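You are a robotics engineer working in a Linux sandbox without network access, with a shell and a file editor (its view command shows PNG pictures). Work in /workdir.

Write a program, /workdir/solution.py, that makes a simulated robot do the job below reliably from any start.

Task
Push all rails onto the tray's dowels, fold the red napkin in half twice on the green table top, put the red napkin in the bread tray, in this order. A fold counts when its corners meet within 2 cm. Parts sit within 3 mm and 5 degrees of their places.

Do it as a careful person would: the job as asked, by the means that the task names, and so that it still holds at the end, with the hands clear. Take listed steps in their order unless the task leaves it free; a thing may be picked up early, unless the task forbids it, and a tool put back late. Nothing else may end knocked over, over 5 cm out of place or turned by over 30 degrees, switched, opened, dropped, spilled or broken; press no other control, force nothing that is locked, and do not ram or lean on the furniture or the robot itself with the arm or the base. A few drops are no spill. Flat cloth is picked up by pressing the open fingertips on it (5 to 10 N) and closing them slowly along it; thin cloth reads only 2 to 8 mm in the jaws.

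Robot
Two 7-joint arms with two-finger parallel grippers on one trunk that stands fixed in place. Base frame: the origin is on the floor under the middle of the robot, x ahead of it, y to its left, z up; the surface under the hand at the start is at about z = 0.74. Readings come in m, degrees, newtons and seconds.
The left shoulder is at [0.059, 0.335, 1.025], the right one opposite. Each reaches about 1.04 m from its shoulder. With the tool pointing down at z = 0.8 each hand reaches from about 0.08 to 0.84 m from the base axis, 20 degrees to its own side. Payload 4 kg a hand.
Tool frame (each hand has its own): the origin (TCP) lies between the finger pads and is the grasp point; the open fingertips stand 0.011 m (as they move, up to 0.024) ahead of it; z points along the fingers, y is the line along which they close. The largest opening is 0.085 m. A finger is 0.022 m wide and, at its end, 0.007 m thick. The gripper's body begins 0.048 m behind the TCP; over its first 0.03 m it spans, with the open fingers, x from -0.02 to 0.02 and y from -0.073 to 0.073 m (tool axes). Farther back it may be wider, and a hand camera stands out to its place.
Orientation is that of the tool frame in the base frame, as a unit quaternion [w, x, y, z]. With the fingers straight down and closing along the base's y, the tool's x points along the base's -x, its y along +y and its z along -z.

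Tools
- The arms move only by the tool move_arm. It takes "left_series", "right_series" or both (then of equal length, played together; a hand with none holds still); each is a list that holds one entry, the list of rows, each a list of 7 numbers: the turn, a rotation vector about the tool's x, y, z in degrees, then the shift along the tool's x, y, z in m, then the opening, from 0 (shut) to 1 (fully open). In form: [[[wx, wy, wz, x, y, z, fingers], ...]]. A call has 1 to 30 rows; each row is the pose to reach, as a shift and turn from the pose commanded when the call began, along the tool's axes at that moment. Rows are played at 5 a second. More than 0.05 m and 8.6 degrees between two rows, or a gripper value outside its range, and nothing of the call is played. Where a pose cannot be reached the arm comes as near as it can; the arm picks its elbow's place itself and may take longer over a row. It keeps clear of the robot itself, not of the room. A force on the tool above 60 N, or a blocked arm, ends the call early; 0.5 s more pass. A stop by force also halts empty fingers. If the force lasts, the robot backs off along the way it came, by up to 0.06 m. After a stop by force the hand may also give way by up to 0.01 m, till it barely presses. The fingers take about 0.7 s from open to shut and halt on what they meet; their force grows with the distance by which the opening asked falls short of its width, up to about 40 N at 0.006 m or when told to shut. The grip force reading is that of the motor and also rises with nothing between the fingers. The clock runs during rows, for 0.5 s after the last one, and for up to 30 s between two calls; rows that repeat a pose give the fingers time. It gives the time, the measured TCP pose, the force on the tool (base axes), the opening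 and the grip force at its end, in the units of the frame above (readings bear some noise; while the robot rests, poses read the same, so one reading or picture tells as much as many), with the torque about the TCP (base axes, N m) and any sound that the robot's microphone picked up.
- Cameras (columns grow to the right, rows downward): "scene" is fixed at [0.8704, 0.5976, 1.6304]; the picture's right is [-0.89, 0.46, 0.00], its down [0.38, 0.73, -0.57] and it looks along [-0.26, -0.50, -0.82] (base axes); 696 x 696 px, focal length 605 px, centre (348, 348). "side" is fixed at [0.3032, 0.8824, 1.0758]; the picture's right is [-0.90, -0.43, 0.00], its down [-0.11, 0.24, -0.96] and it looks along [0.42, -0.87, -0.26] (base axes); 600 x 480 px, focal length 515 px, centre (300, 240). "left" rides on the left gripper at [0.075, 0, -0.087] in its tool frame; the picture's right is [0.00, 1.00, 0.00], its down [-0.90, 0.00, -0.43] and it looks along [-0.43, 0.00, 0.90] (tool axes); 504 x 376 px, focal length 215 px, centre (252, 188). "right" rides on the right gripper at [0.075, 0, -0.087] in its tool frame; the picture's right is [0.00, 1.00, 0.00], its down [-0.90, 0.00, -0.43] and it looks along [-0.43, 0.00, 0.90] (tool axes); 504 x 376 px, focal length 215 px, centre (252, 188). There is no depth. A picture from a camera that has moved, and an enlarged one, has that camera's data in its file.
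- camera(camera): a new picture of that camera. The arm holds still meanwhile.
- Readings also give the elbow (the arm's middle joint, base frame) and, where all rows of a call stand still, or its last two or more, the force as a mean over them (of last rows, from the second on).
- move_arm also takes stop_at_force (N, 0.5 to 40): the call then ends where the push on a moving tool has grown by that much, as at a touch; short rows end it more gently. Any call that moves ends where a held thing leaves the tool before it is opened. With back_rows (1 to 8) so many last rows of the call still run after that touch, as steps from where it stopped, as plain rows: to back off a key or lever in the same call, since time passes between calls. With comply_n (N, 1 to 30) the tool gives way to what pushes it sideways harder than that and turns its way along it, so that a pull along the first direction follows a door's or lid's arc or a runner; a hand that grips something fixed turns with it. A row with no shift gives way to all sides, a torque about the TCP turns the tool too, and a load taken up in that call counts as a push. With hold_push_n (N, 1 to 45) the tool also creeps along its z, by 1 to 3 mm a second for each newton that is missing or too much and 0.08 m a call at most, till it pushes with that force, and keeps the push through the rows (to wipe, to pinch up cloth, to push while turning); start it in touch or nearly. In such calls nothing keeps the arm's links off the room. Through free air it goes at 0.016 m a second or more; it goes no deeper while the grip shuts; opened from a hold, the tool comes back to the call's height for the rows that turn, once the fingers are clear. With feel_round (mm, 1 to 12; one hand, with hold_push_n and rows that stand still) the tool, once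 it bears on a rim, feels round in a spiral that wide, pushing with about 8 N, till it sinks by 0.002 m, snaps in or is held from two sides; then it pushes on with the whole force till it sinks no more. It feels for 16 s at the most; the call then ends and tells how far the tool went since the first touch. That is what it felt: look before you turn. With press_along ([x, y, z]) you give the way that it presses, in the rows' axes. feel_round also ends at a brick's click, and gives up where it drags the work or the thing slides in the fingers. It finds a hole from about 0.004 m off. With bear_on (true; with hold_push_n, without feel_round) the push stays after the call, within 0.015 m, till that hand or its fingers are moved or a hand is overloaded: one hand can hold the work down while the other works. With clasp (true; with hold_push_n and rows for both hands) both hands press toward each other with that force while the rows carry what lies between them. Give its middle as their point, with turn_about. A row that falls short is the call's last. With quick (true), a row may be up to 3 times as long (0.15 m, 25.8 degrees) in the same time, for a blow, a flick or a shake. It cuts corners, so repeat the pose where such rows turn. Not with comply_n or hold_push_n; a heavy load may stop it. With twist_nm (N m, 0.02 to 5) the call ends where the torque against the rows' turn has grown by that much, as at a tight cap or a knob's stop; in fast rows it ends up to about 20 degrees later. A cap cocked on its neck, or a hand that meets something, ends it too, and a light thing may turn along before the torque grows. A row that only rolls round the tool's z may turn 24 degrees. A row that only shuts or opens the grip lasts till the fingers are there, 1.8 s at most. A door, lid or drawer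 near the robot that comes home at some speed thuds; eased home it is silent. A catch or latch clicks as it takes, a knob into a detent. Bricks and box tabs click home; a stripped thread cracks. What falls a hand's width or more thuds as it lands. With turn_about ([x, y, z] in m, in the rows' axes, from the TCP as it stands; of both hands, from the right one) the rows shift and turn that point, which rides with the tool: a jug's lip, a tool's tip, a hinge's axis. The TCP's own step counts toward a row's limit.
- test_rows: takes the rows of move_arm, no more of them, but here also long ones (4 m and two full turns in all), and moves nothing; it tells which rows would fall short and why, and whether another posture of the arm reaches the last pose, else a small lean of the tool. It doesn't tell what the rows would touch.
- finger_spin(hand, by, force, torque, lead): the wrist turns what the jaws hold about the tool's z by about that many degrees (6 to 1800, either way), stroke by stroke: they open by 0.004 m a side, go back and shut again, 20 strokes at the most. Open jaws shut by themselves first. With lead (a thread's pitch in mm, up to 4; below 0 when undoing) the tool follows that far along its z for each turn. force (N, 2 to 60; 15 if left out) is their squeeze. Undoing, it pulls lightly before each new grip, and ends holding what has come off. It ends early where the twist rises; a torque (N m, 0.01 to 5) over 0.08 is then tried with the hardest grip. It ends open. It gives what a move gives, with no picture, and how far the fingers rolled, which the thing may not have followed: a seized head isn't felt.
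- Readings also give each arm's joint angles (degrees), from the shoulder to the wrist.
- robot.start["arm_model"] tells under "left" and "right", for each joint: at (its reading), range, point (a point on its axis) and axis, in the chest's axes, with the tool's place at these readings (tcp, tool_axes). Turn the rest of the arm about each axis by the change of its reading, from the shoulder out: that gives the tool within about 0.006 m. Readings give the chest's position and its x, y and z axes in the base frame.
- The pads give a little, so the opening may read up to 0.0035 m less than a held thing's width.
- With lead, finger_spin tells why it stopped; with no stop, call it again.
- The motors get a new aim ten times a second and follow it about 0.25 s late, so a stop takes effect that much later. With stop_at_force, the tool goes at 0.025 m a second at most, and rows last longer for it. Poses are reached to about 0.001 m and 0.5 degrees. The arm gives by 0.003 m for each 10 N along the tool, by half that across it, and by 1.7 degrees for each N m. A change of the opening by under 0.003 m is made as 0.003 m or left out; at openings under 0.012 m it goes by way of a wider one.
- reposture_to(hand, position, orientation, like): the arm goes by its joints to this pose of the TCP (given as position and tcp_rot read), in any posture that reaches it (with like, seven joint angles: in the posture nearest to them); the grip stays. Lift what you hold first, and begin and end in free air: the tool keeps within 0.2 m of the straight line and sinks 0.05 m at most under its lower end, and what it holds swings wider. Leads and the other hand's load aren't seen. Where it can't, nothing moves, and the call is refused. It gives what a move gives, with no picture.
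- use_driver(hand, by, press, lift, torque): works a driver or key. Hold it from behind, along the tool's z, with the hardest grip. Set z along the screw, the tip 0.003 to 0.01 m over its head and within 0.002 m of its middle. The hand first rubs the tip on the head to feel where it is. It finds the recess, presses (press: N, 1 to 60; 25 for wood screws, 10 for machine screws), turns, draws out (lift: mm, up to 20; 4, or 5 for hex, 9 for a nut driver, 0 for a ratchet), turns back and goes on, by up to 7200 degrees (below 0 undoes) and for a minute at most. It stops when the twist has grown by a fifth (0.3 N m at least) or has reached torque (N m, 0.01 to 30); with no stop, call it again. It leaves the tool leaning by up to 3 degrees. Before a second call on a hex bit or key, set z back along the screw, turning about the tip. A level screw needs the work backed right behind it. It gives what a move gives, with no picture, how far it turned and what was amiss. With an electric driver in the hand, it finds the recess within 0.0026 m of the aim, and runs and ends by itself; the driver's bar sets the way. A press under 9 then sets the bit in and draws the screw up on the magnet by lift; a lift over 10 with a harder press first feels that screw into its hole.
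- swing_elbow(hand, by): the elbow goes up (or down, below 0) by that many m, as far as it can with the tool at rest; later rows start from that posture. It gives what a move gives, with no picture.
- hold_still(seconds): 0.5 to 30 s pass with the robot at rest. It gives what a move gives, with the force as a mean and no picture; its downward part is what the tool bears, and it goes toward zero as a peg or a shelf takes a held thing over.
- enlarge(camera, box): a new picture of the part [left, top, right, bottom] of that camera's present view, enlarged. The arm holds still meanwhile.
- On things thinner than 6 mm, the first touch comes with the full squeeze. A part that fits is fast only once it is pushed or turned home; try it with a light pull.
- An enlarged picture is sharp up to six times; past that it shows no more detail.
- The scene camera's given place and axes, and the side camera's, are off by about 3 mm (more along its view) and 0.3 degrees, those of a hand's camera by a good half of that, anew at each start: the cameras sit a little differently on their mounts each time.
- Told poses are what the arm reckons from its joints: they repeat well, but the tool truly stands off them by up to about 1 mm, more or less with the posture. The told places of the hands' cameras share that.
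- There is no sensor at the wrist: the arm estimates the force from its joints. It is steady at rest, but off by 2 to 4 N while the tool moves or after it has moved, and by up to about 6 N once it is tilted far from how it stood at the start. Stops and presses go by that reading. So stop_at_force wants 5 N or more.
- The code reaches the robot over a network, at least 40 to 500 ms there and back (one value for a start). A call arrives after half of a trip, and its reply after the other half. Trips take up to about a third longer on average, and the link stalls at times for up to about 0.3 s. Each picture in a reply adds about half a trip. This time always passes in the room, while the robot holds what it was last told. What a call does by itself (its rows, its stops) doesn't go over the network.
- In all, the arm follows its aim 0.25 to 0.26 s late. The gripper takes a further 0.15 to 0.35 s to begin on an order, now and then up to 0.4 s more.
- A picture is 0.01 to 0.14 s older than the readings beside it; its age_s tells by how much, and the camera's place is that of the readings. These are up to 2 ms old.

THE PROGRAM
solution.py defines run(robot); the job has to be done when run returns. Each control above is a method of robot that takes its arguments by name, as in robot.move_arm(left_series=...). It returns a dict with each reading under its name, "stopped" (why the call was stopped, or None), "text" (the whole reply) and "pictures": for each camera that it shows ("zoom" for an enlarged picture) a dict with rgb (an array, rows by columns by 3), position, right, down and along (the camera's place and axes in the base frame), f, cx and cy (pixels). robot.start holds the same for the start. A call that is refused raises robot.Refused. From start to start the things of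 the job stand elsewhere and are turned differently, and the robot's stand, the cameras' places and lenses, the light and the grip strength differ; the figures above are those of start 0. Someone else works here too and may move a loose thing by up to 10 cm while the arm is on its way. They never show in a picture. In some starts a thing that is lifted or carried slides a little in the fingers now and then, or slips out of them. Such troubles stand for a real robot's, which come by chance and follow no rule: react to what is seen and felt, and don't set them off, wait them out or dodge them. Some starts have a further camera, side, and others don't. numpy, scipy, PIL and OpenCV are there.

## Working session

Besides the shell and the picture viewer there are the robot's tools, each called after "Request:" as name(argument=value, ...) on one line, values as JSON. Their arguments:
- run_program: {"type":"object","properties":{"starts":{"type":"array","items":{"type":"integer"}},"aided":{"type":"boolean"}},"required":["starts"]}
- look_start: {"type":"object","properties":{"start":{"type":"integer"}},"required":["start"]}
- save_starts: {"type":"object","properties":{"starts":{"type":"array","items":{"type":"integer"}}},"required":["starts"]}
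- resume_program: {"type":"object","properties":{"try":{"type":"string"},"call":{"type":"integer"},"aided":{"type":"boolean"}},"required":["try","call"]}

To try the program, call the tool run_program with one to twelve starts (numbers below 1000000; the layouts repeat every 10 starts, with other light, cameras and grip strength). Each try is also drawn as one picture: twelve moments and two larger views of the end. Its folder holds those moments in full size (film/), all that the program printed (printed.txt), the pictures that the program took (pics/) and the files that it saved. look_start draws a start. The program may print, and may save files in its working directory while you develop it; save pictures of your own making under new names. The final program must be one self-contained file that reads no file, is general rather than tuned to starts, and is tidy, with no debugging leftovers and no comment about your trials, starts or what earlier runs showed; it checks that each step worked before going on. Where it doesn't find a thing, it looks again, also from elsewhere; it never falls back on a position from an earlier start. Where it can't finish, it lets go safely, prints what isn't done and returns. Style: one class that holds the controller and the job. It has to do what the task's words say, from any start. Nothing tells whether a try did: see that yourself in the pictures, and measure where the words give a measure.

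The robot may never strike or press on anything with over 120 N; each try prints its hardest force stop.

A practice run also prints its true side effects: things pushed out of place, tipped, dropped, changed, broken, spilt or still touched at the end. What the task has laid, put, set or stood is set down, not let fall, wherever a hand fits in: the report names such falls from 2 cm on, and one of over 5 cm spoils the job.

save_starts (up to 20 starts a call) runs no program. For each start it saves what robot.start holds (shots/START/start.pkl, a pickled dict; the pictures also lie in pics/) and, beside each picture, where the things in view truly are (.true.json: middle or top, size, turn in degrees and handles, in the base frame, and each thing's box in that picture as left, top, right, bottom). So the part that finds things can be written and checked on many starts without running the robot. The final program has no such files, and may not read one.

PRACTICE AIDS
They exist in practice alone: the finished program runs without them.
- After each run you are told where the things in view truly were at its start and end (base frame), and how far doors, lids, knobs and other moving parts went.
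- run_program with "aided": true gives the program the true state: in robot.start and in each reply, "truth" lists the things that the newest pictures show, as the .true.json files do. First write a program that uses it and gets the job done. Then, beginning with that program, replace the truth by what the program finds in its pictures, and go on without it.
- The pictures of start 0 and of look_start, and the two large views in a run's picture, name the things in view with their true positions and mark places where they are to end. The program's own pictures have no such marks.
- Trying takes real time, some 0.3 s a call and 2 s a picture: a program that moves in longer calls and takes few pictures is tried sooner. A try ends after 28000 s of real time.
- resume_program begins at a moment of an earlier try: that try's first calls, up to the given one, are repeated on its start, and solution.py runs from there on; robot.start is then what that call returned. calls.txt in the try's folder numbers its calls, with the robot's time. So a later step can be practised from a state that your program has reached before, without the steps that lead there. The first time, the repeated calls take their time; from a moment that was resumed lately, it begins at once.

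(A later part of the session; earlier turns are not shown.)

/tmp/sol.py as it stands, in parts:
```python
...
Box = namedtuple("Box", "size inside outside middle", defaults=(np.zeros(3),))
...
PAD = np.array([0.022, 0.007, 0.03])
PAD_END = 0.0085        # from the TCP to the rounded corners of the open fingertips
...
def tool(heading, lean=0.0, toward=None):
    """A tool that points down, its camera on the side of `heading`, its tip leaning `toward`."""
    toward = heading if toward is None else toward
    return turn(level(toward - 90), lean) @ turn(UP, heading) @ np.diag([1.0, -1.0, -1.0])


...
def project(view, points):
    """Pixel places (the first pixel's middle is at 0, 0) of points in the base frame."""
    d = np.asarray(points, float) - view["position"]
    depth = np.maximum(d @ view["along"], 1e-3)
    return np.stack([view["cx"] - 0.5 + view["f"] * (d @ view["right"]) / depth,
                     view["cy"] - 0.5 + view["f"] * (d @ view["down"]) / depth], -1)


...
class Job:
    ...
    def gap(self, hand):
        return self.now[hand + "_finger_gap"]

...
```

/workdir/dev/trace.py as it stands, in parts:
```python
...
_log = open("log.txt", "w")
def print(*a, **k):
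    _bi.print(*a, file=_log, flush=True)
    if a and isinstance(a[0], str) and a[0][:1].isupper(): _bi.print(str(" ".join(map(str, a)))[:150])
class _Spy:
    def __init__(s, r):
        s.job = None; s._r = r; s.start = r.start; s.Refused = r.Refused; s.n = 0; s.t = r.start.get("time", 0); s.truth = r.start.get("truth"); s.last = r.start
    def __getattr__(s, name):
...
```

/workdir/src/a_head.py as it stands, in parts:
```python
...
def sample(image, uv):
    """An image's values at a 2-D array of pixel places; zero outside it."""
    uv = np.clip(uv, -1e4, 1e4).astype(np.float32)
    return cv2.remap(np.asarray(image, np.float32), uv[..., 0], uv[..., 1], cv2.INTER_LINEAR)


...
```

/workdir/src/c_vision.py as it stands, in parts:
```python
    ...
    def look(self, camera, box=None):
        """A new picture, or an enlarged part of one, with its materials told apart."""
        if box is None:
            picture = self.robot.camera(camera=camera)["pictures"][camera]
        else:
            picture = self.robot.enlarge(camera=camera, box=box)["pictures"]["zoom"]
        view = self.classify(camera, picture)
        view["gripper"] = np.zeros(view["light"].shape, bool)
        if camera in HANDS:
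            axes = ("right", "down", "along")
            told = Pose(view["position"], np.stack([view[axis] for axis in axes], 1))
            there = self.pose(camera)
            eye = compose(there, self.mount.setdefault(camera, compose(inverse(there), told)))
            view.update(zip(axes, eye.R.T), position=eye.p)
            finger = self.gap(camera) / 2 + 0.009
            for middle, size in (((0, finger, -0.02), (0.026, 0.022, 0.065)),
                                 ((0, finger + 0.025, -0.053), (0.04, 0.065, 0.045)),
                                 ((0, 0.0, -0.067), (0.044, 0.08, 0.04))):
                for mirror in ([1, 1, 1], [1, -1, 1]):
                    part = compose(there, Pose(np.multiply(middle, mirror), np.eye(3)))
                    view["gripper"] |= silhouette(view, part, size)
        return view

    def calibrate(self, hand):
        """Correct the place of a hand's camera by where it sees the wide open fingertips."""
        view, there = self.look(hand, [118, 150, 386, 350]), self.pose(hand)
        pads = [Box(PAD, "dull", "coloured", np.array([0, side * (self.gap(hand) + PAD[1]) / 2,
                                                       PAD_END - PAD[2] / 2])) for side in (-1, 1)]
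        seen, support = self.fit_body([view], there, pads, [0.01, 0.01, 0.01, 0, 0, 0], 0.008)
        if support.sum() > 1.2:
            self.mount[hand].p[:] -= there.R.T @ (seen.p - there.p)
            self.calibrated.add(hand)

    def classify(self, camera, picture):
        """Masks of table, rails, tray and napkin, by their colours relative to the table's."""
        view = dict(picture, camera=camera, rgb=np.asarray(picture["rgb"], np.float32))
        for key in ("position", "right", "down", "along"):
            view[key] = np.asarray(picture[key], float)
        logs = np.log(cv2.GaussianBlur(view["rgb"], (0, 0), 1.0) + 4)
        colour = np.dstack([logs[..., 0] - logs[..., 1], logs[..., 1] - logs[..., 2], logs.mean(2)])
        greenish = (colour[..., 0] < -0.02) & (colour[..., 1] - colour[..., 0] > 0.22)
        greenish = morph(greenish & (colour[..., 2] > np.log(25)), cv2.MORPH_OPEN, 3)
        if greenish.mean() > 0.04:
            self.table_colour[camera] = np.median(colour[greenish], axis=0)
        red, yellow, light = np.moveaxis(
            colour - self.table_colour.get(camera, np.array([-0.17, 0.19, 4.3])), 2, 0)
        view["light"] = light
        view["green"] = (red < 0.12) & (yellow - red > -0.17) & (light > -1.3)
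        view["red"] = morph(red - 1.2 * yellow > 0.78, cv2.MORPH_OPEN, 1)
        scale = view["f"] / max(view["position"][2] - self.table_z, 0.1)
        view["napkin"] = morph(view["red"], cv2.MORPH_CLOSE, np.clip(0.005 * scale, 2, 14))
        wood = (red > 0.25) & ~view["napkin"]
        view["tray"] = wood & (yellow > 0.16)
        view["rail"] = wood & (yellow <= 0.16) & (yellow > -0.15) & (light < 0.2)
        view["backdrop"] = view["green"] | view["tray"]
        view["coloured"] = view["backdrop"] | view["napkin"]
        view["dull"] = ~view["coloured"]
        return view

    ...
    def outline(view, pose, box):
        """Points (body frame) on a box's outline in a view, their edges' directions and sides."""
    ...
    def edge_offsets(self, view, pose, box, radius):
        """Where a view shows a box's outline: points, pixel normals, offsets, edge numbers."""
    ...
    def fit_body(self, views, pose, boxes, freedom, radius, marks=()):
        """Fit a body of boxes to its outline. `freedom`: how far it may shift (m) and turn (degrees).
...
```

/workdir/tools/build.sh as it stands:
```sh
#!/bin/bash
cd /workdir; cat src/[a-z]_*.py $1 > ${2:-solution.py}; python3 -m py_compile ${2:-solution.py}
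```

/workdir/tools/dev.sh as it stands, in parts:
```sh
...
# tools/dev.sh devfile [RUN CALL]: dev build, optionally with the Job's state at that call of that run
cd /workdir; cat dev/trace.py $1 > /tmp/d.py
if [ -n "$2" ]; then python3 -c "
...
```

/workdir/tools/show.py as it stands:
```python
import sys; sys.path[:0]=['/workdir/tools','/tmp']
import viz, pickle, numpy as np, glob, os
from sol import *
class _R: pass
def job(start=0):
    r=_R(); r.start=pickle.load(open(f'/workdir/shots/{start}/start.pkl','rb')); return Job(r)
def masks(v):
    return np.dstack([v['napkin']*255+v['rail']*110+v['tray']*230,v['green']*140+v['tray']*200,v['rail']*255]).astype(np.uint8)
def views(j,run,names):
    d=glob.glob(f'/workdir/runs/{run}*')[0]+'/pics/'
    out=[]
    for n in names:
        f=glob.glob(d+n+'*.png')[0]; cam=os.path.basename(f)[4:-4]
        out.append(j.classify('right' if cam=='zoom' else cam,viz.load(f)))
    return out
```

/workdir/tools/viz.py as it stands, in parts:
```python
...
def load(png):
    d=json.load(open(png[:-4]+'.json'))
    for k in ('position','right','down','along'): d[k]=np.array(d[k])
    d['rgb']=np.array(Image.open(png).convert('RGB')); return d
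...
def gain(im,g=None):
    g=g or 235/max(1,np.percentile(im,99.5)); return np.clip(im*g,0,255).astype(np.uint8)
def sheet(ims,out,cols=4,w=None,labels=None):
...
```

```bash
cd /workdir; python3 - <<'EOF'
p='dev/trace.py'; s=open(p).read()
s=s.replace('''    if a and isinstance(a[0], str) and a[0][:1].isupper(): _bi.print(str(" ".join(map(str, a)))[:150])''','''    if a and isinstance(a[0], str) and a[0][:1].isupper():
        _count[0] += a[0].startswith("Once more")
        if _count[0] <= 5 or not a[0].startswith("Once more"): _bi.print(str(" ".join(map(str, a))).replace("; the commanded pose is now the measured one", "")[:130])
        if _count[0] > _count[1] and a[0].startswith("Once more"): raise RuntimeError("too many setbacks")''')
s=s.replace("def print(*a, **k):","_count = [0, 10]\ndef print(*a, **k):")
open(p,'w').write(s)
EOF
for s in 10 11 13 14 15 16 18; do grep -m2 -E '^> rescue_rail' runs/022_start$s/log.txt | cut -c1-200; done; for s in 11 15 16 13; do ls runs/022_start$s/pics | grep png | sed -n '18,24p' | tr '\n' ' '; echo; done
```

```text
> rescue_rail (right, (short, P([ 0.4133 -0.4561  0.7688]|[74.  0.  0.]), True), P([0.66   0.11   0.7568]|[5. 0. 0.]))  [call 49 t=69]
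> rescue_rail (right, (short, P([ 0.4149 -0.4556  0.7688]|[74.  0.  0.]), True), P([0.66   0.11   0.7568]|[5. 0. 0.]))  [call 58 t=86]
> rescue_rail (right, (short, P([ 0.42   -0.4694  0.7671]|[86.  0.  0.]), True), P([0.66   0.06   0.7551]|[0. 0. 0.]))  [call 56 t=98]
> rescue_rail (right, (short, P([ 0.4192 -0.4663  0.7671]|[86.  0.  0.]), True), P([0.66   0.06   0.7551]|[0. 0. 0.]))  [call 67 t=119]
> rescue_rail (right, (short, P([ 0.4341 -0.5095  0.7662]|[88.  0.  0.]), True), P([0.67   0.05   0.7542]|[0. 0. 0.]))  [call 48 t=79]
> rescue_rail (right, (short, P([ 0.4412 -0.5072  0.7592]|[88.  0.  0.]), False), P([0.67   0.05   0.7542]|[0. 0. 0.]))  [call 65 t=111]
> rescue_rail (right, (short, P([ 0.7353 -0.5564  0.7607]|[84.  0.  0.]), True), P([0.65   0.05   0.7487]|[0. 0. 0.]))  [call 38 t=63]
> rescue_rail (right, (short, P([ 0.4322 -0.553   0.7607]|[86.  0.  0.]), True), P([ 0.69   -0.04    0.7487]|[0. 0. 0.]))  [call 57 t=104]
> rescue_rail (right, (short, P([ 0.4336 -0.461   0.7671]|[86.  0.  0.]), True), P([0.66   0.06   0.7551]|[0. 0. 0.]))  [call 47 t=64]
> rescue_rail (right, (short, P([ 0.4156 -0.4679  0.7671]|[88.  0.  0.]), True), P([0.66   0.06   0.7551]|[0. 0. 0.]))  [call 58 t=80]
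> rescue_rail (right, (short, P([ 0.4276 -0.4154  0.7685]|[88.  0.  0.]), True), P([0.66   0.11   0.7565]|[0. 0. 0.]))  [call 56 t=91]
> rescue_rail (right, (short, P([ 0.4272 -0.4138  0.7685]|[86.  0.  0.]), True), P([0.66   0.11   0.7565]|[0. 0. 0.]))  [call 65 t=108]
> rescue_rail (right, (short, P([ 0.4356 -0.5122  0.7661]|[86.  0.  0.]), True), P([0.66   0.04   0.7541]|[0. 0. 0.]))  [call 47 t=67]
> rescue_rail (right, (short, P([ 0.4363 -0.5135  0.7661]|[86.  0.  0.]), True), P([0.66   0.04   0.7541]|[0. 0. 0.]))  [call 56 t=83]
041_scene.png 043_right.png 049_zoom.png 052_zoom.png 053_right.png 066_right.png 068_left.png 
035_zoom.png 038_zoom.png 039_right.png 051_right.png 053_left.png 054_right.png 055_scene.png 
043_right.png 048_zoom.png 051_zoom.png 052_right.png 065_right.png 067_left.png 068_right.png 
033_right.png 038_zoom.png 041_zoom.png 042_right.png 055_right.png 057_left.png 059_right.png 
```

```bash
cd /workdir && tools/build.sh "" /tmp/sol.py; cat > /tmp/t.py <<'EOF'
import sys; sys.path.insert(0,'/workdir/tools')
from show import *
out=[]
for run,n in (('022_start11','066'),('022_start15','051'),('022_start13','055'),('022_start14','010')):
    j=job(3); v=views(j,run,[n])[0]; out+=[viz.gain(v['rgb']),masks(v)]
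viz.sheet(out,'/tmp/m.png',4,400)
EOF
ls runs/022_start14/pics | grep png | head -14 | tr '\n' ' '; python3 /tmp/t.py; grep -vE 'find_hole' runs/022_start14/log.txt | cut -c1-200 | head -24;  grep -E 'measure_tray|table_z' runs/022_start1[06]/log.txt | head -8 | cut -c1-200
```

```text
000_left.png 000_right.png 000_scene.png 000_side.png 004_zoom.png 005_zoom.png 006_left.png 007_right.png 008_scene.png 010_right.png 013_right.png 015_right.png 024_right.png 027_left.png > measure_tray ()  [call 0 t=0]
    < fit_body = (P([0.6151 0.356  0.9764]|[  -0.2  -25.  -179.8]), [0.1429 0.4286 0.     0.7143]) [call 3 cpu 0.0]
  < calibrate = None [call 3 cpu 0.0]
    < fit_body = (P([ 0.6192 -0.1206  0.9918]|[  0.1 -25.  179.8]), [0.1429 0.1429 0.1429 1.7143]) [call 4 cpu 0.0]
  < calibrate = None [call 4 cpu 0.0]
    < fit_body = (P([ 0.7122 -0.5132  0.747 ]|[0.4 0.  0. ]), [0.8659 1.0366 0.5522 0.5075]) [call 7 cpu 0.2]
  < find_tray = None [call 7 cpu 0.4]
    < fit_body = (P([ 0.7108 -0.51    0.747 ]|[-0.  0.  0.]), [0.8902 0.     0.7015 0.0149]) [call 9 cpu 0.0]
  < track_tray = True [call 9 cpu 0.0]
     tray P([ 0.7108 -0.51    0.747 ]|[-0.  0.  0.]) err mm [0.8 5. ] true yaw -90.0 tilt 0 table_z 0.7400
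  < fit_body = (P([ 0.7094 -0.5123  0.7407]|[-0.1  0.   0. ]), [0.9024 0.6707 0.7164 0.8806]) [call 9 cpu 0.0]
   tray P([ 0.7094 -0.5123  0.7407]|[-0.1  0.   0. ]) err mm [-0.6  2.7] true yaw -90.0 tilt 0 table_z 0.7337
  < fit_body = (P([ 0.7092 -0.5122  0.7407]|[-0.  0.  0.]), [0.878  0.6098 0.5821 0.8806]) [call 11 cpu 0.0]
< track_tray = True [call 11 cpu 0.0]
   tray P([ 0.7092 -0.5122  0.7407]|[-0.  0.  0.]) err mm [-0.8  2.8] true yaw -90.0 tilt 0 table_z 0.7337
  < fit_body = (P([ 0.7092 -0.5122  0.7407]|[-0.  0.  0.]), [0.878  0.6098 0.5821 0.8806]) [call 11 cpu 0.0]
< check_slots = None [call 11 cpu 0.0]
   seated []
   true: [('s', [0.707, -0.051, 0.755], -1.0, 0), ('s', [0.811, 0.026, 0.755], 6.0, 0), ('s', [0.693, 0.123, 0.755], -167.0, 0), ('l', [0.71, 0.189, 0.755], 0.0, 0), ('l', [0.777, 0.321, 0.755], 2.0, 
< find_rails = () [call 11 cpu 0.7]
   true: [('s', [0.707, -0.051, 0.755], -1.0, 0), ('s', [0.811, 0.026, 0.755], 6.0, 0), ('s', [0.693, 0.123, 0.755], -167.0, 0), ('l', [0.71, 0.189, 0.755], 0.0, 0), ('l', [0.777, 0.321, 0.755], 2.0, 
> draw_tray_near (far)  [call 11 t=15]
  > slide_tray ([-0.1132 -0.0333  0.    ])  [call 11 t=15]
      < fit_body = (P([ 0.7077 -0.5143  0.7407]|[-0.1  0.   0. ]), [0.3659 0.     0.194  0.    ]) [call 13 cpu 0.1]
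runs/022_start10/log.txt:> measure_tray ()  [call 0 t=0]
runs/022_start10/log.txt:     tray P([ 0.71   -0.4087  0.747 ]|[0. 0. 0.]) err mm [-0.   6.3] true yaw -90.0 tilt 0 table_z 0.7400
runs/022_start10/log.txt:     tray P([ 0.712  -0.4154  0.747 ]|[ 0.1 -0.   0. ]) err mm [ 2.  -0.4] true yaw -90.0 tilt 0 table_z 0.7400
runs/022_start10/log.txt:   tray P([ 0.711  -0.4153  0.7488]|[ 0. -0.  0.]) err mm [ 1.  -0.3] true yaw -90.0 tilt 0 table_z 0.7418
runs/022_start10/log.txt:   tray P([ 0.7111 -0.4157  0.7488]|[-0.1 -0.  -0. ]) err mm [ 1.1 -0.7] true yaw -90.0 tilt 0 table_z 0.7418
runs/022_start10/log.txt:       tray P([ 0.7123 -0.4143  0.7488]|[ 0. -0. -0.]) err mm [2.3 0.7] true yaw -90.0 tilt 0 table_z 0.7418
runs/022_start10/log.txt:     tray P([ 0.5979 -0.4578  0.7488]|[-3. -0. -0.]) err mm [ 0.9 -0.8] true yaw -93.0 tilt 1 table_z 0.7418
runs/022_start10/log.txt:     tray P([ 0.5969 -0.4577  0.7488]|[-3.4 -0.  -0. ]) err mm [-0.1 -0.7] true yaw -93.0 tilt 1 table_z 0.7418
```

View /tmp/m.png

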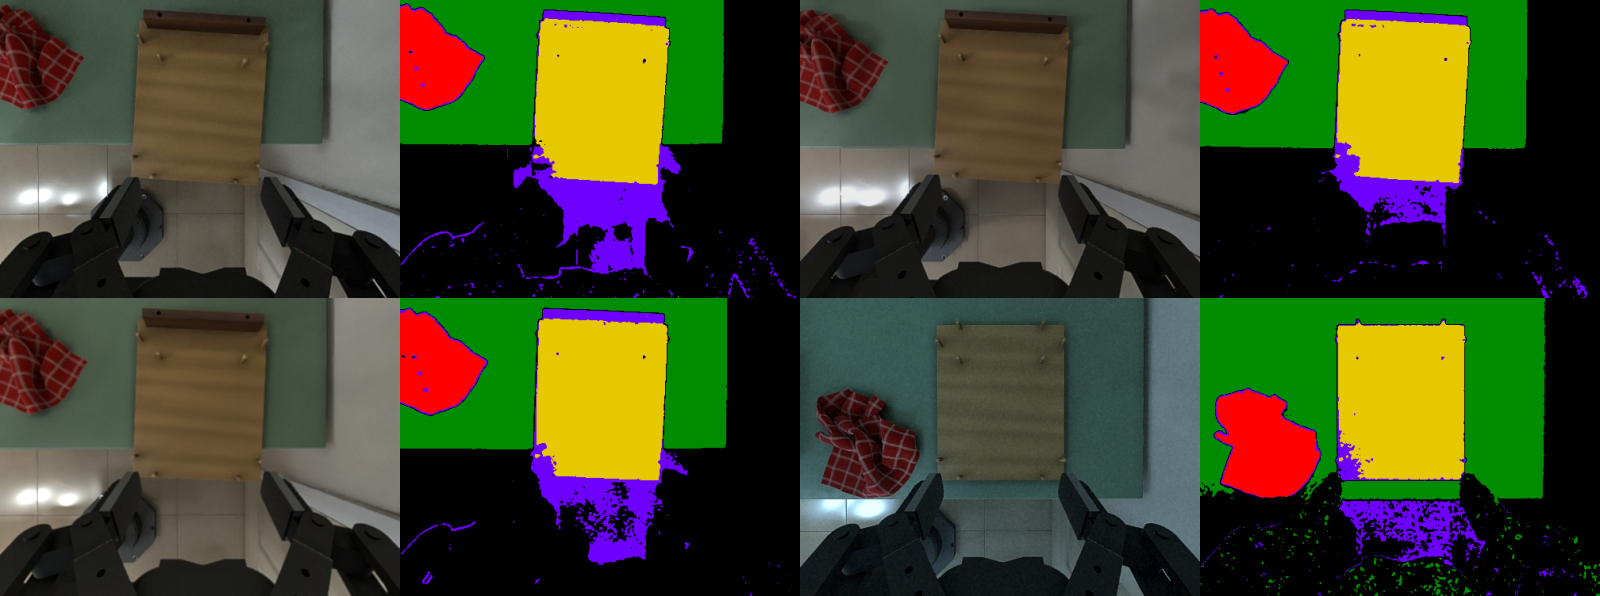

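```bash
cd /workdir && cat > /tmp/t.py <<'EOF'
import sys; sys.path.insert(0,'/workdir/tools')
from show import *
out=[]
for run,n in (('022_start14','004'),('022_start14','005'),('022_start13','004'),('022_start13','005')):
    j=job(3); v=views(j,run,[n])[0]; out+=[viz.gain(v['rgb']),masks(v)]
viz.sheet(out,'/tmp/m.png',4,450)
for run,n,pts in (('022_start11','066',dict(floor=(240,260),rail=(250,20),railside=(250,32),glare=(180,205),tray=(250,120))),('022_start15','051',dict(floor=(240,260),rail=(250,20),railside=(250,32),glare=(180,205),tray=(250,120))),('022_start14','010',dict(floor=(240,270),glare=(182,205),tray=(250,120),finger=(140,300)))):
    j=job(3); v=views(j,run,[n])[0]; L=np.log(cv2.GaussianBlur(v['rgb'],(0,0),2.0)+4); c=np.dstack([L[...,0]-L[...,1],L[...,1]-L[...,2],L.mean(2)])-j.table_colour['right']
    print(run,np.round(j.table_colour['right'],2),{k:np.round(c[y,x],2).tolist() for k,(x,y) in pts.items()})
EOF
python3 /tmp/t.py; grep -h -B1 'calibrate' runs/022_start1*/log.txt runs/017*/log.txt | grep fit_body | cut -c17-110
```

```text
022_start11 [-0.21  0.18  4.05] {'floor': [0.27000001072883606, -0.05000000074505806, 0.07000000029802322], 'rail': [0.47999998927116394, 0.019999999552965164, -0.5899999737739563], 'railside': [0.6200000047683716, 0.2199999988079071, -0.8799999952316284], 'glare': [0.38999998569488525, 0.14000000059604645, 0.17000000178813934], 'tray': [0.41999998688697815, 0.27000001072883606, 0.07999999821186066]}
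022_start15 [-0.19  0.16  4.38] {'floor': [0.25, -0.05000000074505806, -0.03999999910593033], 'rail': [0.47999998927116394, 0.019999999552965164, -0.550000011920929], 'railside': [0.5899999737739563, 0.20000000298023224, -0.9900000095367432], 'glare': [0.3700000047683716, 0.10999999940395355, 0.14000000059604645], 'tray': [0.41999998688697815, 0.25999999046325684, 0.029999999329447746]}
022_start14 [-0.42  0.06  4.15] {'floor': [0.25999999046325684, -0.05000000074505806, 0.09000000357627869], 'glare': [0.4000000059604645, 0.12999999523162842, -0.05000000074505806], 'tray': [0.41999998688697815, 0.23999999463558197, 0.03999999910593033], 'finger': [0.14000000059604645, -0.14000000059604645, -1.0800000429153442]}
 (P([0.6217 0.3612 0.9905]|[  0.  -25.  179.9]), [0.1429 0.2857 0.     0.7143]) [call 3 cpu 0.
 (P([ 0.6212 -0.1188  0.9887]|[  0.1 -25.  180. ]), [1.     1.     0.     0.4286]) [call 4 cpu
 (P([0.6211 0.3607 0.9894]|[  0. -25. 180.]), [0.1429 0.     0.     1.    ]) [call 22 cpu 0.0]
P([0.6215 0.3615 0.9922]|[  0. -25. 180.]), [0.1429 0.4286 0.     0.8571]) [call 46 cpu 0.0]
 (P([0.621  0.3606 0.9926]|[  0.1 -25.  180. ]), [0.     0.1429 0.     1.8571]) [call 3 cpu 0.
 (P([ 0.6175 -0.1204  0.9889]|[  0.2 -24.8 179.9]), [0.1429 0.8571 0.     1.7143]) [call 4 cpu
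 (P([ 0.6215 -0.1213  0.9904]|[   0.1  -25.  -179.9]), [0.1429 0.1429 0.     2.    ]) [call 3 
 (P([0.62   0.3605 0.9912]|[  -0.1  -25.  -179.8]), [0.     0.2857 0.     0.8571]) [call 4 cpu
 (P([0.6191 0.361  0.9888]|[  0.2 -25.1 179.8]), [0.     0.2857 0.     1.1429]) [call 22 cpu 0
 (P([0.6151 0.356  0.9764]|[  -0.2  -25.  -179.8]), [0.1429 0.4286 0.     0.7143]) [call 3 cpu
 (P([ 0.6192 -0.1206  0.9918]|[  0.1 -25.  179.8]), [0.1429 0.1429 0.1429 1.7143]) [call 4 cpu
 (P([0.6196 0.3612 0.9875]|[  0.4 -25.  179.9]), [0.2857 1.     0.     0.    ]) [call 3 cpu 0.
 (P([ 0.6201 -0.1194  0.9881]|[  0.2 -25.  179.9]), [0.1429 0.1429 0.     1.    ]) [call 4 cpu
 (P([0.6191 0.3621 0.989 ]|[  0.  -25.1 179.9]), [0.1429 0.1429 0.     1.5714]) [call 3 cpu 0.
 (P([ 0.6219 -0.1206  0.9862]|[  0.1 -24.8 179.8]), [0.8571 1.     0.     0.4286]) [call 4 cpu
 (P([0.6201 0.3599 0.987 ]|[  -0.2  -25.  -179.9]), [0.1429 0.8571 0.     2.    ]) [call 3 cpu
 (P([ 0.6168 -0.1216  0.988 ]|[  -0.3  -25.  -179.8]), [0.1429 0.1429 0.     2.    ]) [call 4 
 (P([ 0.6195 -0.1185  0.992 ]|[   0.1  -25.1 -179.8]), [0.2857 0.1429 0.     1.5714]) [call 3 
 (P([0.62   0.3599 0.9925]|[  0.1 -25.  179.8]), [0.1429 0.2857 0.     1.8571]) [call 4 cpu 0.
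 (P([ 0.621  -0.1203  0.989 ]|[  0.2 -25.  179.9]), [0.1429 0.1429 0.     1.8571]) [call 3 cpu
 (P([0.62   0.3612 0.9954]|[  -0.1  -25.  -180. ]), [0.     0.1429 0.     1.2857]) [call 4 cpu
 (P([0.6202 0.3567 0.9774]|[  0.1 -25.  179.8]), [1.1429 0.2857 0.     0.8571]) [call 3 cpu 0.
 (P([ 0.6175 -0.12    0.9855]|[  0.  -25.  179.9]), [0.7143 0.1429 0.     2.    ]) [call 4 cpu
 (P([0.6193 0.3596 0.9889]|[  -0.1  -25.  -180. ]), [0.1429 0.1429 0.     1.    ]) [call 3 cpu
 (P([ 0.6186 -0.1204  0.9852]|[  0.  -25.1 179.9]), [0.1429 0.1429 0.     1.8571]) [call 4 cpu
 (P([0.6177 0.3617 0.9894]|[  0.1 -25.  179.8]), [0.8571 0.1429 0.     1.5714]) [call 3 cpu 0.
 (P([ 0.6185 -0.1196  0.9883]|[  0.1 -25.  179.8]), [0.1429 0.     0.     2.    ]) [call 4 cpu
 (P([0.6171 0.3575 0.9908]|[  0.1 -25.  180. ]), [0.1429 0.8571 0.     2.    ]) [call 3 cpu 0.
 (P([ 0.6198 -0.1192  0.9905]|[  -0.2  -25.1 -179.8]), [0.1429 0.8571 0.     1.8571]) [call 4 
 (P([0.617  0.3587 0.9854]|[   0.2  -25.  -179.9]), [0.8571 0.     0.     1.1429]) [call 3 cpu
 (P([ 0.6217 -0.119   0.9891]|[   0.   -24.7 -179.7]), [0.8571 1.     0.     0.    ]) [call 4 
```

View /tmp/m.png

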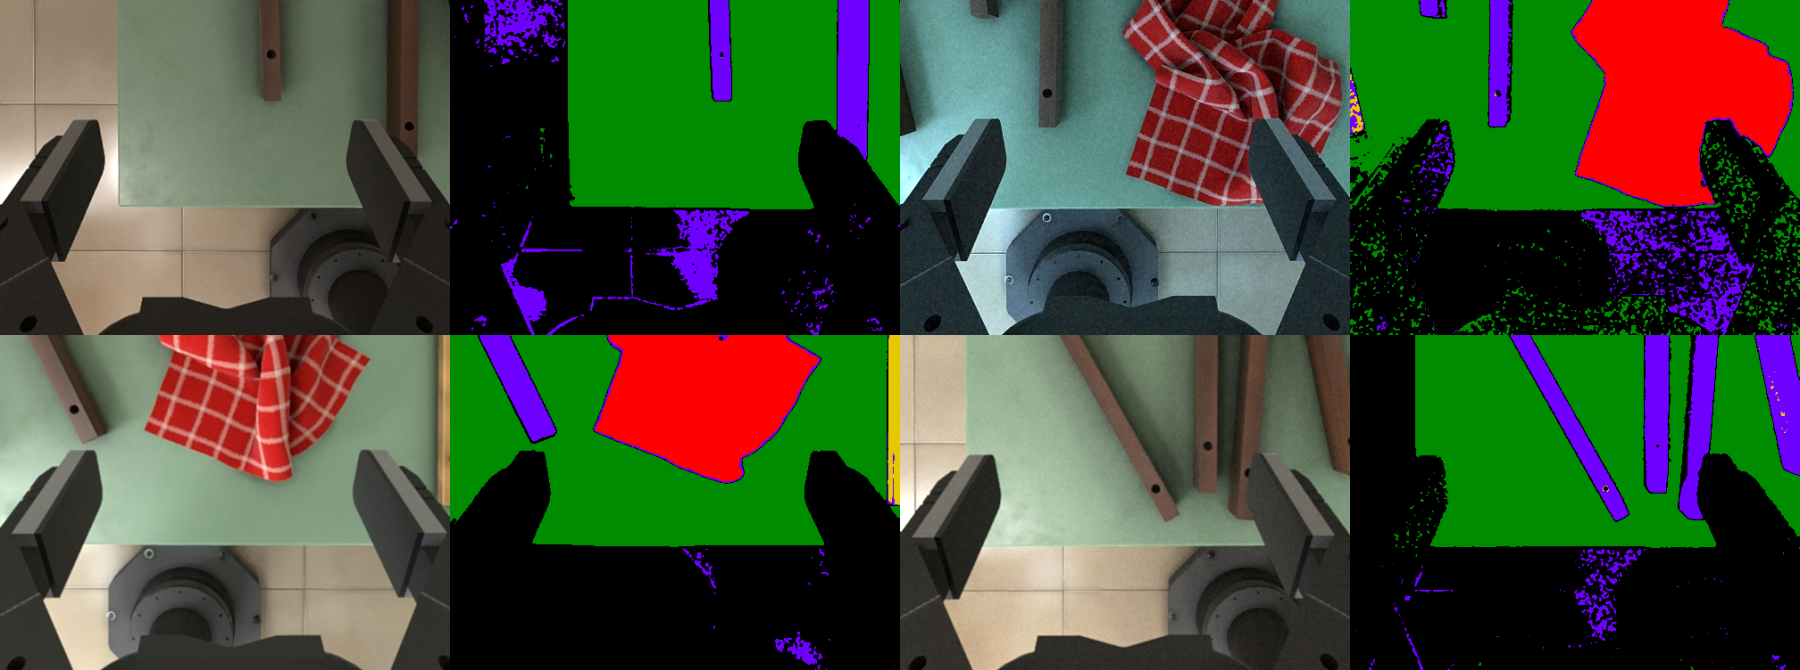

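```bash
cd /workdir && python3 - <<'EOF'
p='src/c_vision.py'; s=open(p).read()
a=s.index('        view["tray"] = wood'); b=s.index('        return view\n',a)
s=s[:a]+'''        view["tray"] = wood & (yellow - 0.9 * red > -0.25) & (yellow > 0.05)
        view["rail"] = wood & ~view["tray"] & (yellow > -0.2) & (red - 0.5 * light > 0.42)
        view["backdrop"] = view["green"] | view["tray"]
        view["coloured"] = view["backdrop"] | view["napkin"]
        view["dull"] = (light - red + yellow < -0.5) & ~view["napkin"]
        view["bright"] = ~view["dull"]
'''+s[b:]
s=s.replace('''        pads = [Box(PAD, "dull", "coloured", np.array([0, side * (self.gap(hand) + PAD[1]) / 2,
                                                       PAD_END - PAD[2] / 2])) for side in (-1, 1)]
        seen, support = self.fit_body([view], there, pads, [0.01, 0.01, 0.01, 0, 0, 0], 0.008)
        if support.sum() > 1.2:''','''        pads = [Box(PAD, "dull", "bright", np.array([0, side * (self.gap(hand) + PAD[1]) / 2,
                                                     PAD_END - PAD[2] / 2])) for side in (-1, 1)]
        seen, _ = self.fit_body([view], there, pads, [0.003, 0.003, 0.003, 0, 0, 0], 0.006)
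        if all(self.fit_body([view], seen, [pad], np.zeros(6), 0.0015)[1].sum() > 0.8 for pad in pads):''')
open(p,'w').write(s)
EOF
tools/build.sh "" /tmp/sol.py; cat > /tmp/t.py <<'EOF'
import sys; sys.path.insert(0,'/workdir/tools')
from show import *
out=[]
for run,n in (('022_start11','066'),('022_start14','010'),('022_start10','24'),('017_start3','190'),('017_start8','007'),('017_start7','008'),('022_start14','007'),('022_start16','006')):
    j=job(3); v=views(j,run,[n])[0]; out+=[viz.gain(v['rgb'])[:420],masks(v)[:420]]
viz.sheet(out,'/tmp/m.png',4,400)
import sol
M=np.array([[0,1,0],[-.9023,0,-.431],[-.431,0,.9023]]).T
class R:
    def enlarge(s,camera,box): return {"pictures":{"zoom":s.pic}}
for d in sorted(glob.glob('/workdir/runs/022*')+glob.glob('/workdir/runs/017*')):
  line=d[-11:]
  for f in sorted(glob.glob(d+'/pics/00[45]_zoom.png')):
    j=job(3); r=R(); j.robot=r; c=r.pic=viz.load(f); h='left' if c['position'][1]>0 else 'right'
    Rt=tool(0,25); p=np.array([.62,.36 if h=='left' else -.12,.99])
    q=Rotation.from_matrix(Rt).as_quat(); j.now={h+'_position':p,h+'_tcp_rot':[q[3],*q[:3]],h+'_finger_gap':.0853}
    res=[]; fb=j.fit_body
    j.fit_body=lambda *a: (res.append(fb(*a)),res[-1])[1]
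    j.calibrate(h); line+='  %s %s %s %s'%(h[0],np.round((res[0][0].p-p)*1000,1),[round(x[1].sum(),1).item() for x in res[1:]],h in j.calibrated)
  print(line)
EOF
python3 /tmp/t.py
```

```text
/017_start2  r [-0.5  1.2  2.9] [1.0, 1.0] True  l [-0.2  0.6  1.2] [1.0, 1.9] True
/017_start3  r [ 0.9 -0.7 -0.5] [1.1, 1.0] True  l [-0.1  1.1  5.5] [1.0, 0.6] False
/017_start4  l [ 1.8  0.9 -1. ] [1.0, 1.6] True  r [-0.5 -0.3 -4.4] [1.0, 0.9] True
/017_start5  l [-0.2 -0.6 -1.6] [0.0] False  r [-2.6 -0.4  1. ] [0.6] False
/017_start7  l [-2.5  0.4 -4.3] [1.0, 0.9] True  r [-1.3 -0.  -1. ] [1.0, 0.9] True
/017_start8  l [-3.  -2.  -0.2] [0.4] False  r [-0.2  0.8  0.2] [1.4, 0.4] False
/017_start9  l [-3.2 -1.3 -5.1] [1.0, 1.9] True  r [-0.3  1.4  0.4] [0.1] False
022_start10  l [ 1.2  0.  -3. ] [1.0, 0.1] False  r [ 0.6  0.5 -0.1] [0.9, 0.9] True
022_start11  l [0.8 0.6 1.2] [1.0, 1.1] True  r [-1.9 -0.7  1.2] [0.1] False
022_start13  r [-2.2  0.6  1. ] [0.1] False  l [-0.7  0.   6. ] [0.6] False
022_start14  l [-3.  -0.1 -3.9] [1.0, 1.1] True  r [-3.   0.2  2. ] [0.6] False
022_start15  l [-0.6  1.1 -2.5] [1.0, 0.1] False  r [-0.   0.5 -0.7] [1.0, 0.9] True
022_start16  l [-1.4  1.8 -3.2] [1.6, 1.3] True  r [ 1.  -0.9 -2.3] [1.1, 0.9] True
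022_start18  l [ 0.2  0.5 -1.8] [1.0, 1.1] True  r [-3.  -1.4 -0.8] [1.0, 0.9] True
```

View /tmp/m.png

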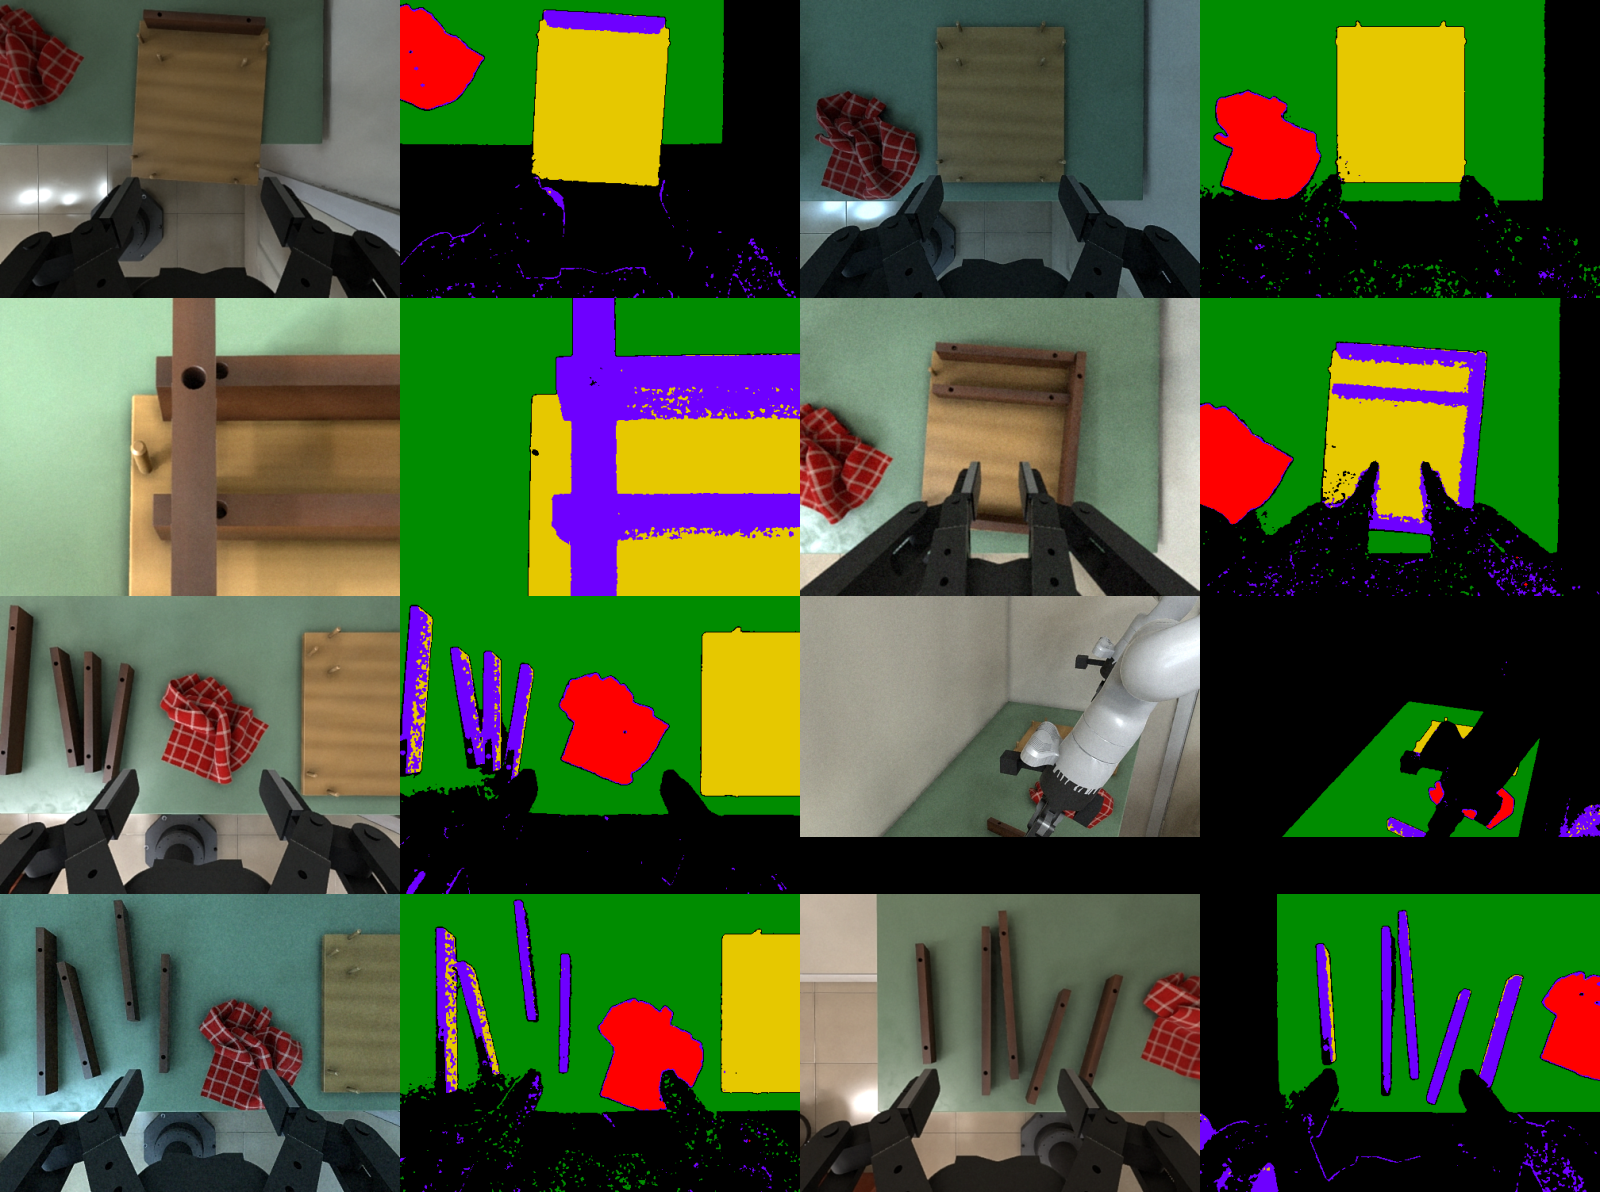

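```bash
cd /workdir && python3 - <<'EOF'
p='src/c_vision.py'; s=open(p).read()
s=s.replace('''(yellow - 0.9 * red > -0.25) & (yellow > 0.05)''','''(yellow - 0.9 * red + 0.1 * light > -0.25) & (yellow > 0.05)''')
s=s.replace('''        view["dull"] = (light - red + yellow < -0.5) & ~view["napkin"]
''','''        view["dull"] = np.where(view["coloured"], light < -0.9, light < 0.1) & ~view["napkin"]
''')
open(p,'w').write(s)
EOF
tools/build.sh "" /tmp/sol.py; cat > /tmp/t.py <<'EOF'
import sys; sys.path.insert(0,'/workdir/tools')
from show import *
out=[]
class R:
    def enlarge(s,camera,box): return {"pictures":{"zoom":s.pic}}
for d in sorted(glob.glob('/workdir/runs/022*')+glob.glob('/workdir/runs/017*')):
  line=d[-11:]
  for f in sorted(glob.glob(d+'/pics/00[45]_zoom.png')):
    j=job(3); r=R(); j.robot=r; c=r.pic=viz.load(f); h='left' if c['position'][1]>0 else 'right'
    Rt=tool(0,25); p=np.array([.62,.36 if h=='left' else -.12,.99])
    q=Rotation.from_matrix(Rt).as_quat(); j.now={h+'_position':p,h+'_tcp_rot':[q[3],*q[:3]],h+'_finger_gap':.0853}
    res=[]; fb=j.fit_body; args=[]
    j.fit_body=lambda *a: (args.append(a),res.append(fb(*a)),res[-1])[2]
    j.calibrate(h); line+='  %s %s %s %s'%(h[0],np.round((res[0][0].p-p)*1000,1),[round(x[1].sum(),1).item() for x in res[1:]],h in j.calibrated)
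    if d[-2:] in ('t5','14','13') and len(out)<6:
        v=args[0][0][0]; im=cv2.resize(viz.gain(v['rgb']),None,fx=2,fy=2); print(v['rgb'].shape)
        for b in args[0][2]:
            pts,nrm,off,_=j.edge_offsets(v,res[0][0],b,0.0015)
            for u in project(v,res[0][0].p+j.outline(v,res[0][0],b)[0]@Rt.T): cv2.circle(im,tuple(np.round(u*2+.5).astype(int).tolist()),2,(255,255,0),-1)
            for u in project(v,res[0][0].p+pts@Rt.T)+nrm*off[:,None]: cv2.circle(im,tuple(np.round(u*2+.5).astype(int).tolist()),2,(255,0,255),-1)
        H,W=im.shape[:2]; out.append(np.hstack([im[H*3//10:H*7//10,W//20:W*3//10],im[H*3//10:H*7//10,W*7//10:W*19//20]]))
  print(line)
viz.sheet(out,'/tmp/m.png',3)
EOF
python3 /tmp/t.py
```

```text
/017_start2  r [-0.7  1.9  1.4] [1.0, 1.9] True  l [-0.2  0.6  1.2] [1.0, 1.9] True
/017_start3  r [ 1.  -0.3 -0.7] [1.0, 1.1] True  l [0.1 1.1 5.1] [1.0, 0.4] False
/017_start4  l [ 1.8  0.9 -1. ] [1.0, 1.6] True  r [-2.4  0.3 -3.5] [1.0, 1.9] True
(376, 504, 3)
(376, 504, 3)
/017_start5  l [ 0.3 -0.7 -2.1] [0.1] False  r [-1.3 -0.  -3.7] [1.0, 1.0] True
/017_start7  l [-2.5  0.4 -4.3] [1.0, 1.1] True  r [-1.4  0.4 -1.7] [1.0, 1.0] True
/017_start8  l [-2.7 -1.7  0.8] [0.9, 1.9] True  r [-0.2  1.2  0.7] [1.0, 1.1] True
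/017_start9  l [-3.2 -1.3 -5.1] [1.0, 1.7] True  r [ 1.3  1.1 -1.2] [1.0, 1.0] True
022_start10  l [ 1.2 -0.1 -2.8] [1.0, 0.1] False  r [ 2.7  1.3 -0.8] [1.0, 1.0] True
022_start11  l [0.8 0.6 1.5] [1.0, 1.0] True  r [-2.   0.2  0.1] [0.0] False
(376, 504, 3)
(376, 504, 3)
022_start13  r [ 1.7 -1.1  0.4] [0.0] False  l [-0.1  0.   4.7] [1.0, 0.1] False
(376, 504, 3)
(376, 504, 3)
022_start14  l [-3.  -0.1 -3.9] [1.0, 1.3] True  r [-1.7  0.7 -3.4] [1.0, 1.6] True
022_start15  l [-0.6  1.1 -2.4] [1.0, 0.1] False  r [-0.1  0.8 -1.2] [1.0, 1.0] True
022_start16  l [-0.9  2.5 -1.2] [1.0, 1.1] True  r [ 1.  -0.2 -2.5] [1.0, 1.1] True
022_start18  l [ 0.4  0.4 -1.8] [1.1, 0.4] False  r [-2.9 -1.3 -0.5] [1.0, 1.0] True
```

View /tmp/m.png

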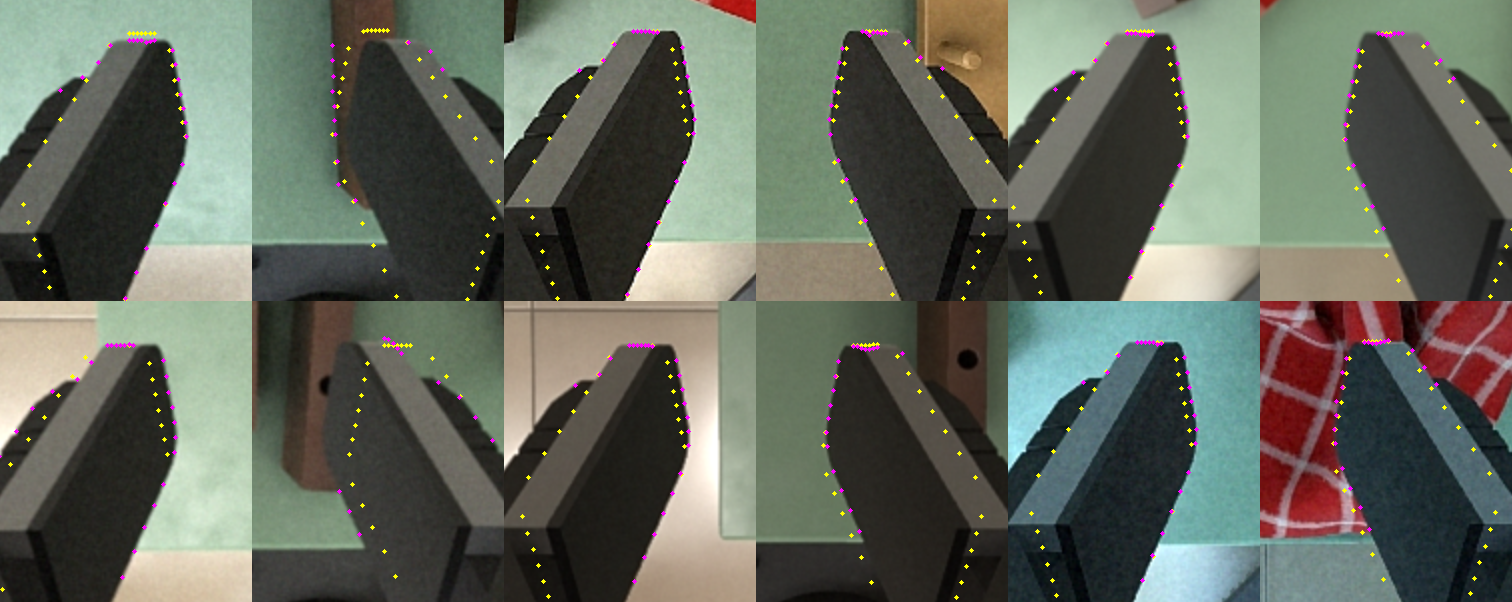

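```bash
cd /workdir && cat > /tmp/t.py <<'EOF'
import sys; sys.path.insert(0,'/workdir/tools')
from show import *
Rt=tool(0,25)
def model(half,base=-0.0265,tip=0.011,w=0.011,yo=0.0):
    half=half+yo; e=0.0005
    z=np.linspace(base+0.003,0.005,10)[:,None]; s=np.linspace(-1,1,6)[:,None]
    X,Y,Z=np.eye(3)
    light=[w*X+(half+e)*Y+z*Z, w*X+(half+0.003+0.002*s)*Y+(base+e)*Z, -(w+2*e)*X+half*Y+z*Z, 0.006*s*X+half*Y+(tip+2*e)*Z]
    dark=[(w-e)*X+half*Y+z*Z, w*X+(half+0.003+0.002*s)*Y+(base-e)*Z, -(w-2*e)*X+half*Y+z*Z, 0.006*s*X+half*Y+(tip-2*e)*Z]
    P=np.stack([np.vstack(light),np.vstack(dark)]); return np.concatenate([P,P*[1,-1,1]],1)
def fit(v,p,P):
    best=np.zeros(3)
    for step in (0.001,0.0002):
        S=best+step*(np.indices((17,17,17)).reshape(3,-1).T-8)
        a,b=(sample(v['light'],project(v,p+(q+S[:,None])@Rt.T)) for q in P)
        sc=np.tanh((a-b)/0.4).mean(1); best=S[np.argmax(sc)]
    return best,sc.max()
data=[]
for d in sorted(glob.glob('/workdir/runs/022*')+glob.glob('/workdir/runs/017*')):
  for f in sorted(glob.glob(d+'/pics/00[45]_zoom.png')):
    c=viz.load(f); h='left' if c['position'][1]>0 else 'right'
    data.append((d[-7:]+h[0],job(3).classify(h,c),c['position']-Rt@[.075,0,-.087]))
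def ev(**k):
    r=[fit(v,p,model(.0853/2,**k)) for _,v,p in data]; return np.array([x[0] for x in r])*1000,np.array([x[1] for x in r])
np.set_printoptions(precision=2,suppress=True,linewidth=200)
for k in ({},dict(base=-.0275),dict(base=-.0255),dict(base=-.0285),dict(tip=.010),dict(tip=.012),dict(w=.0105),dict(w=.0115),dict(yo=.0005),dict(yo=-.0005)):
    S,sc=ev(**k); print(k,S.mean(0),S.std(0),sc.mean().round(3),sc.min().round(3))
S,sc=ev()
out=[]
for i in (6,7,18,19,20,21):
    n,v,p=data[i]; im=cv2.resize(viz.gain(v['rgb']),None,fx=2,fy=2)
    for q,col in zip(model(.0853/2),((255,255,0),(255,0,255))):
        for u in project(v,p+(q+S[i]/1000)@Rt.T): cv2.circle(im,tuple(np.round(u*2+.5).astype(int).tolist()),2,col,-1)
    H,W=im.shape[:2]; out.append(np.hstack([im[H*3//10:H*8//10,W//40:W*3//10],im[H*3//10:H*8//10,W*7//10:W*39//40]]))
viz.sheet(out,'/tmp/m.png',3)
EOF
time python3 /tmp/t.py
```

```text
{} [ 1.11  0.12 -0.41] [1.56 1.09 1.64] 0.772 0.659
{'base': -0.0275} [1.19 0.11 0.38] [1.57 1.1  1.61] 0.801 0.672
{'base': -0.0255} [ 0.99  0.19 -1.01] [1.64 1.16 1.92] 0.694 0.62
{'base': -0.0285} [1.21 0.14 1.16] [1.56 1.12 1.67] 0.787 0.668
{'tip': 0.01} [ 0.95  0.21 -0.03] [1.65 1.13 1.87] 0.693 0.621
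{'tip': 0.012} [ 1.19  0.12 -0.61] [1.57 1.09 1.61] 0.799 0.666
{'w': 0.0105} [0.87 0.36 0.23] [1.58 1.08 1.77] 0.646 0.574
{'w': 0.0115} [ 0.84  0.08 -0.59] [1.54 1.08 1.65] 0.818 0.695
{'yo': 0.0005} [0.21 0.19 0.49] [1.62 1.16 1.79] 0.707 0.629
{'yo': -0.0005} [ 1.97  0.09 -1.26] [1.52 1.08 1.6 ] 0.819 0.69
real	0m26.361s
user	0m21.799s
sys	0m5.722s
```

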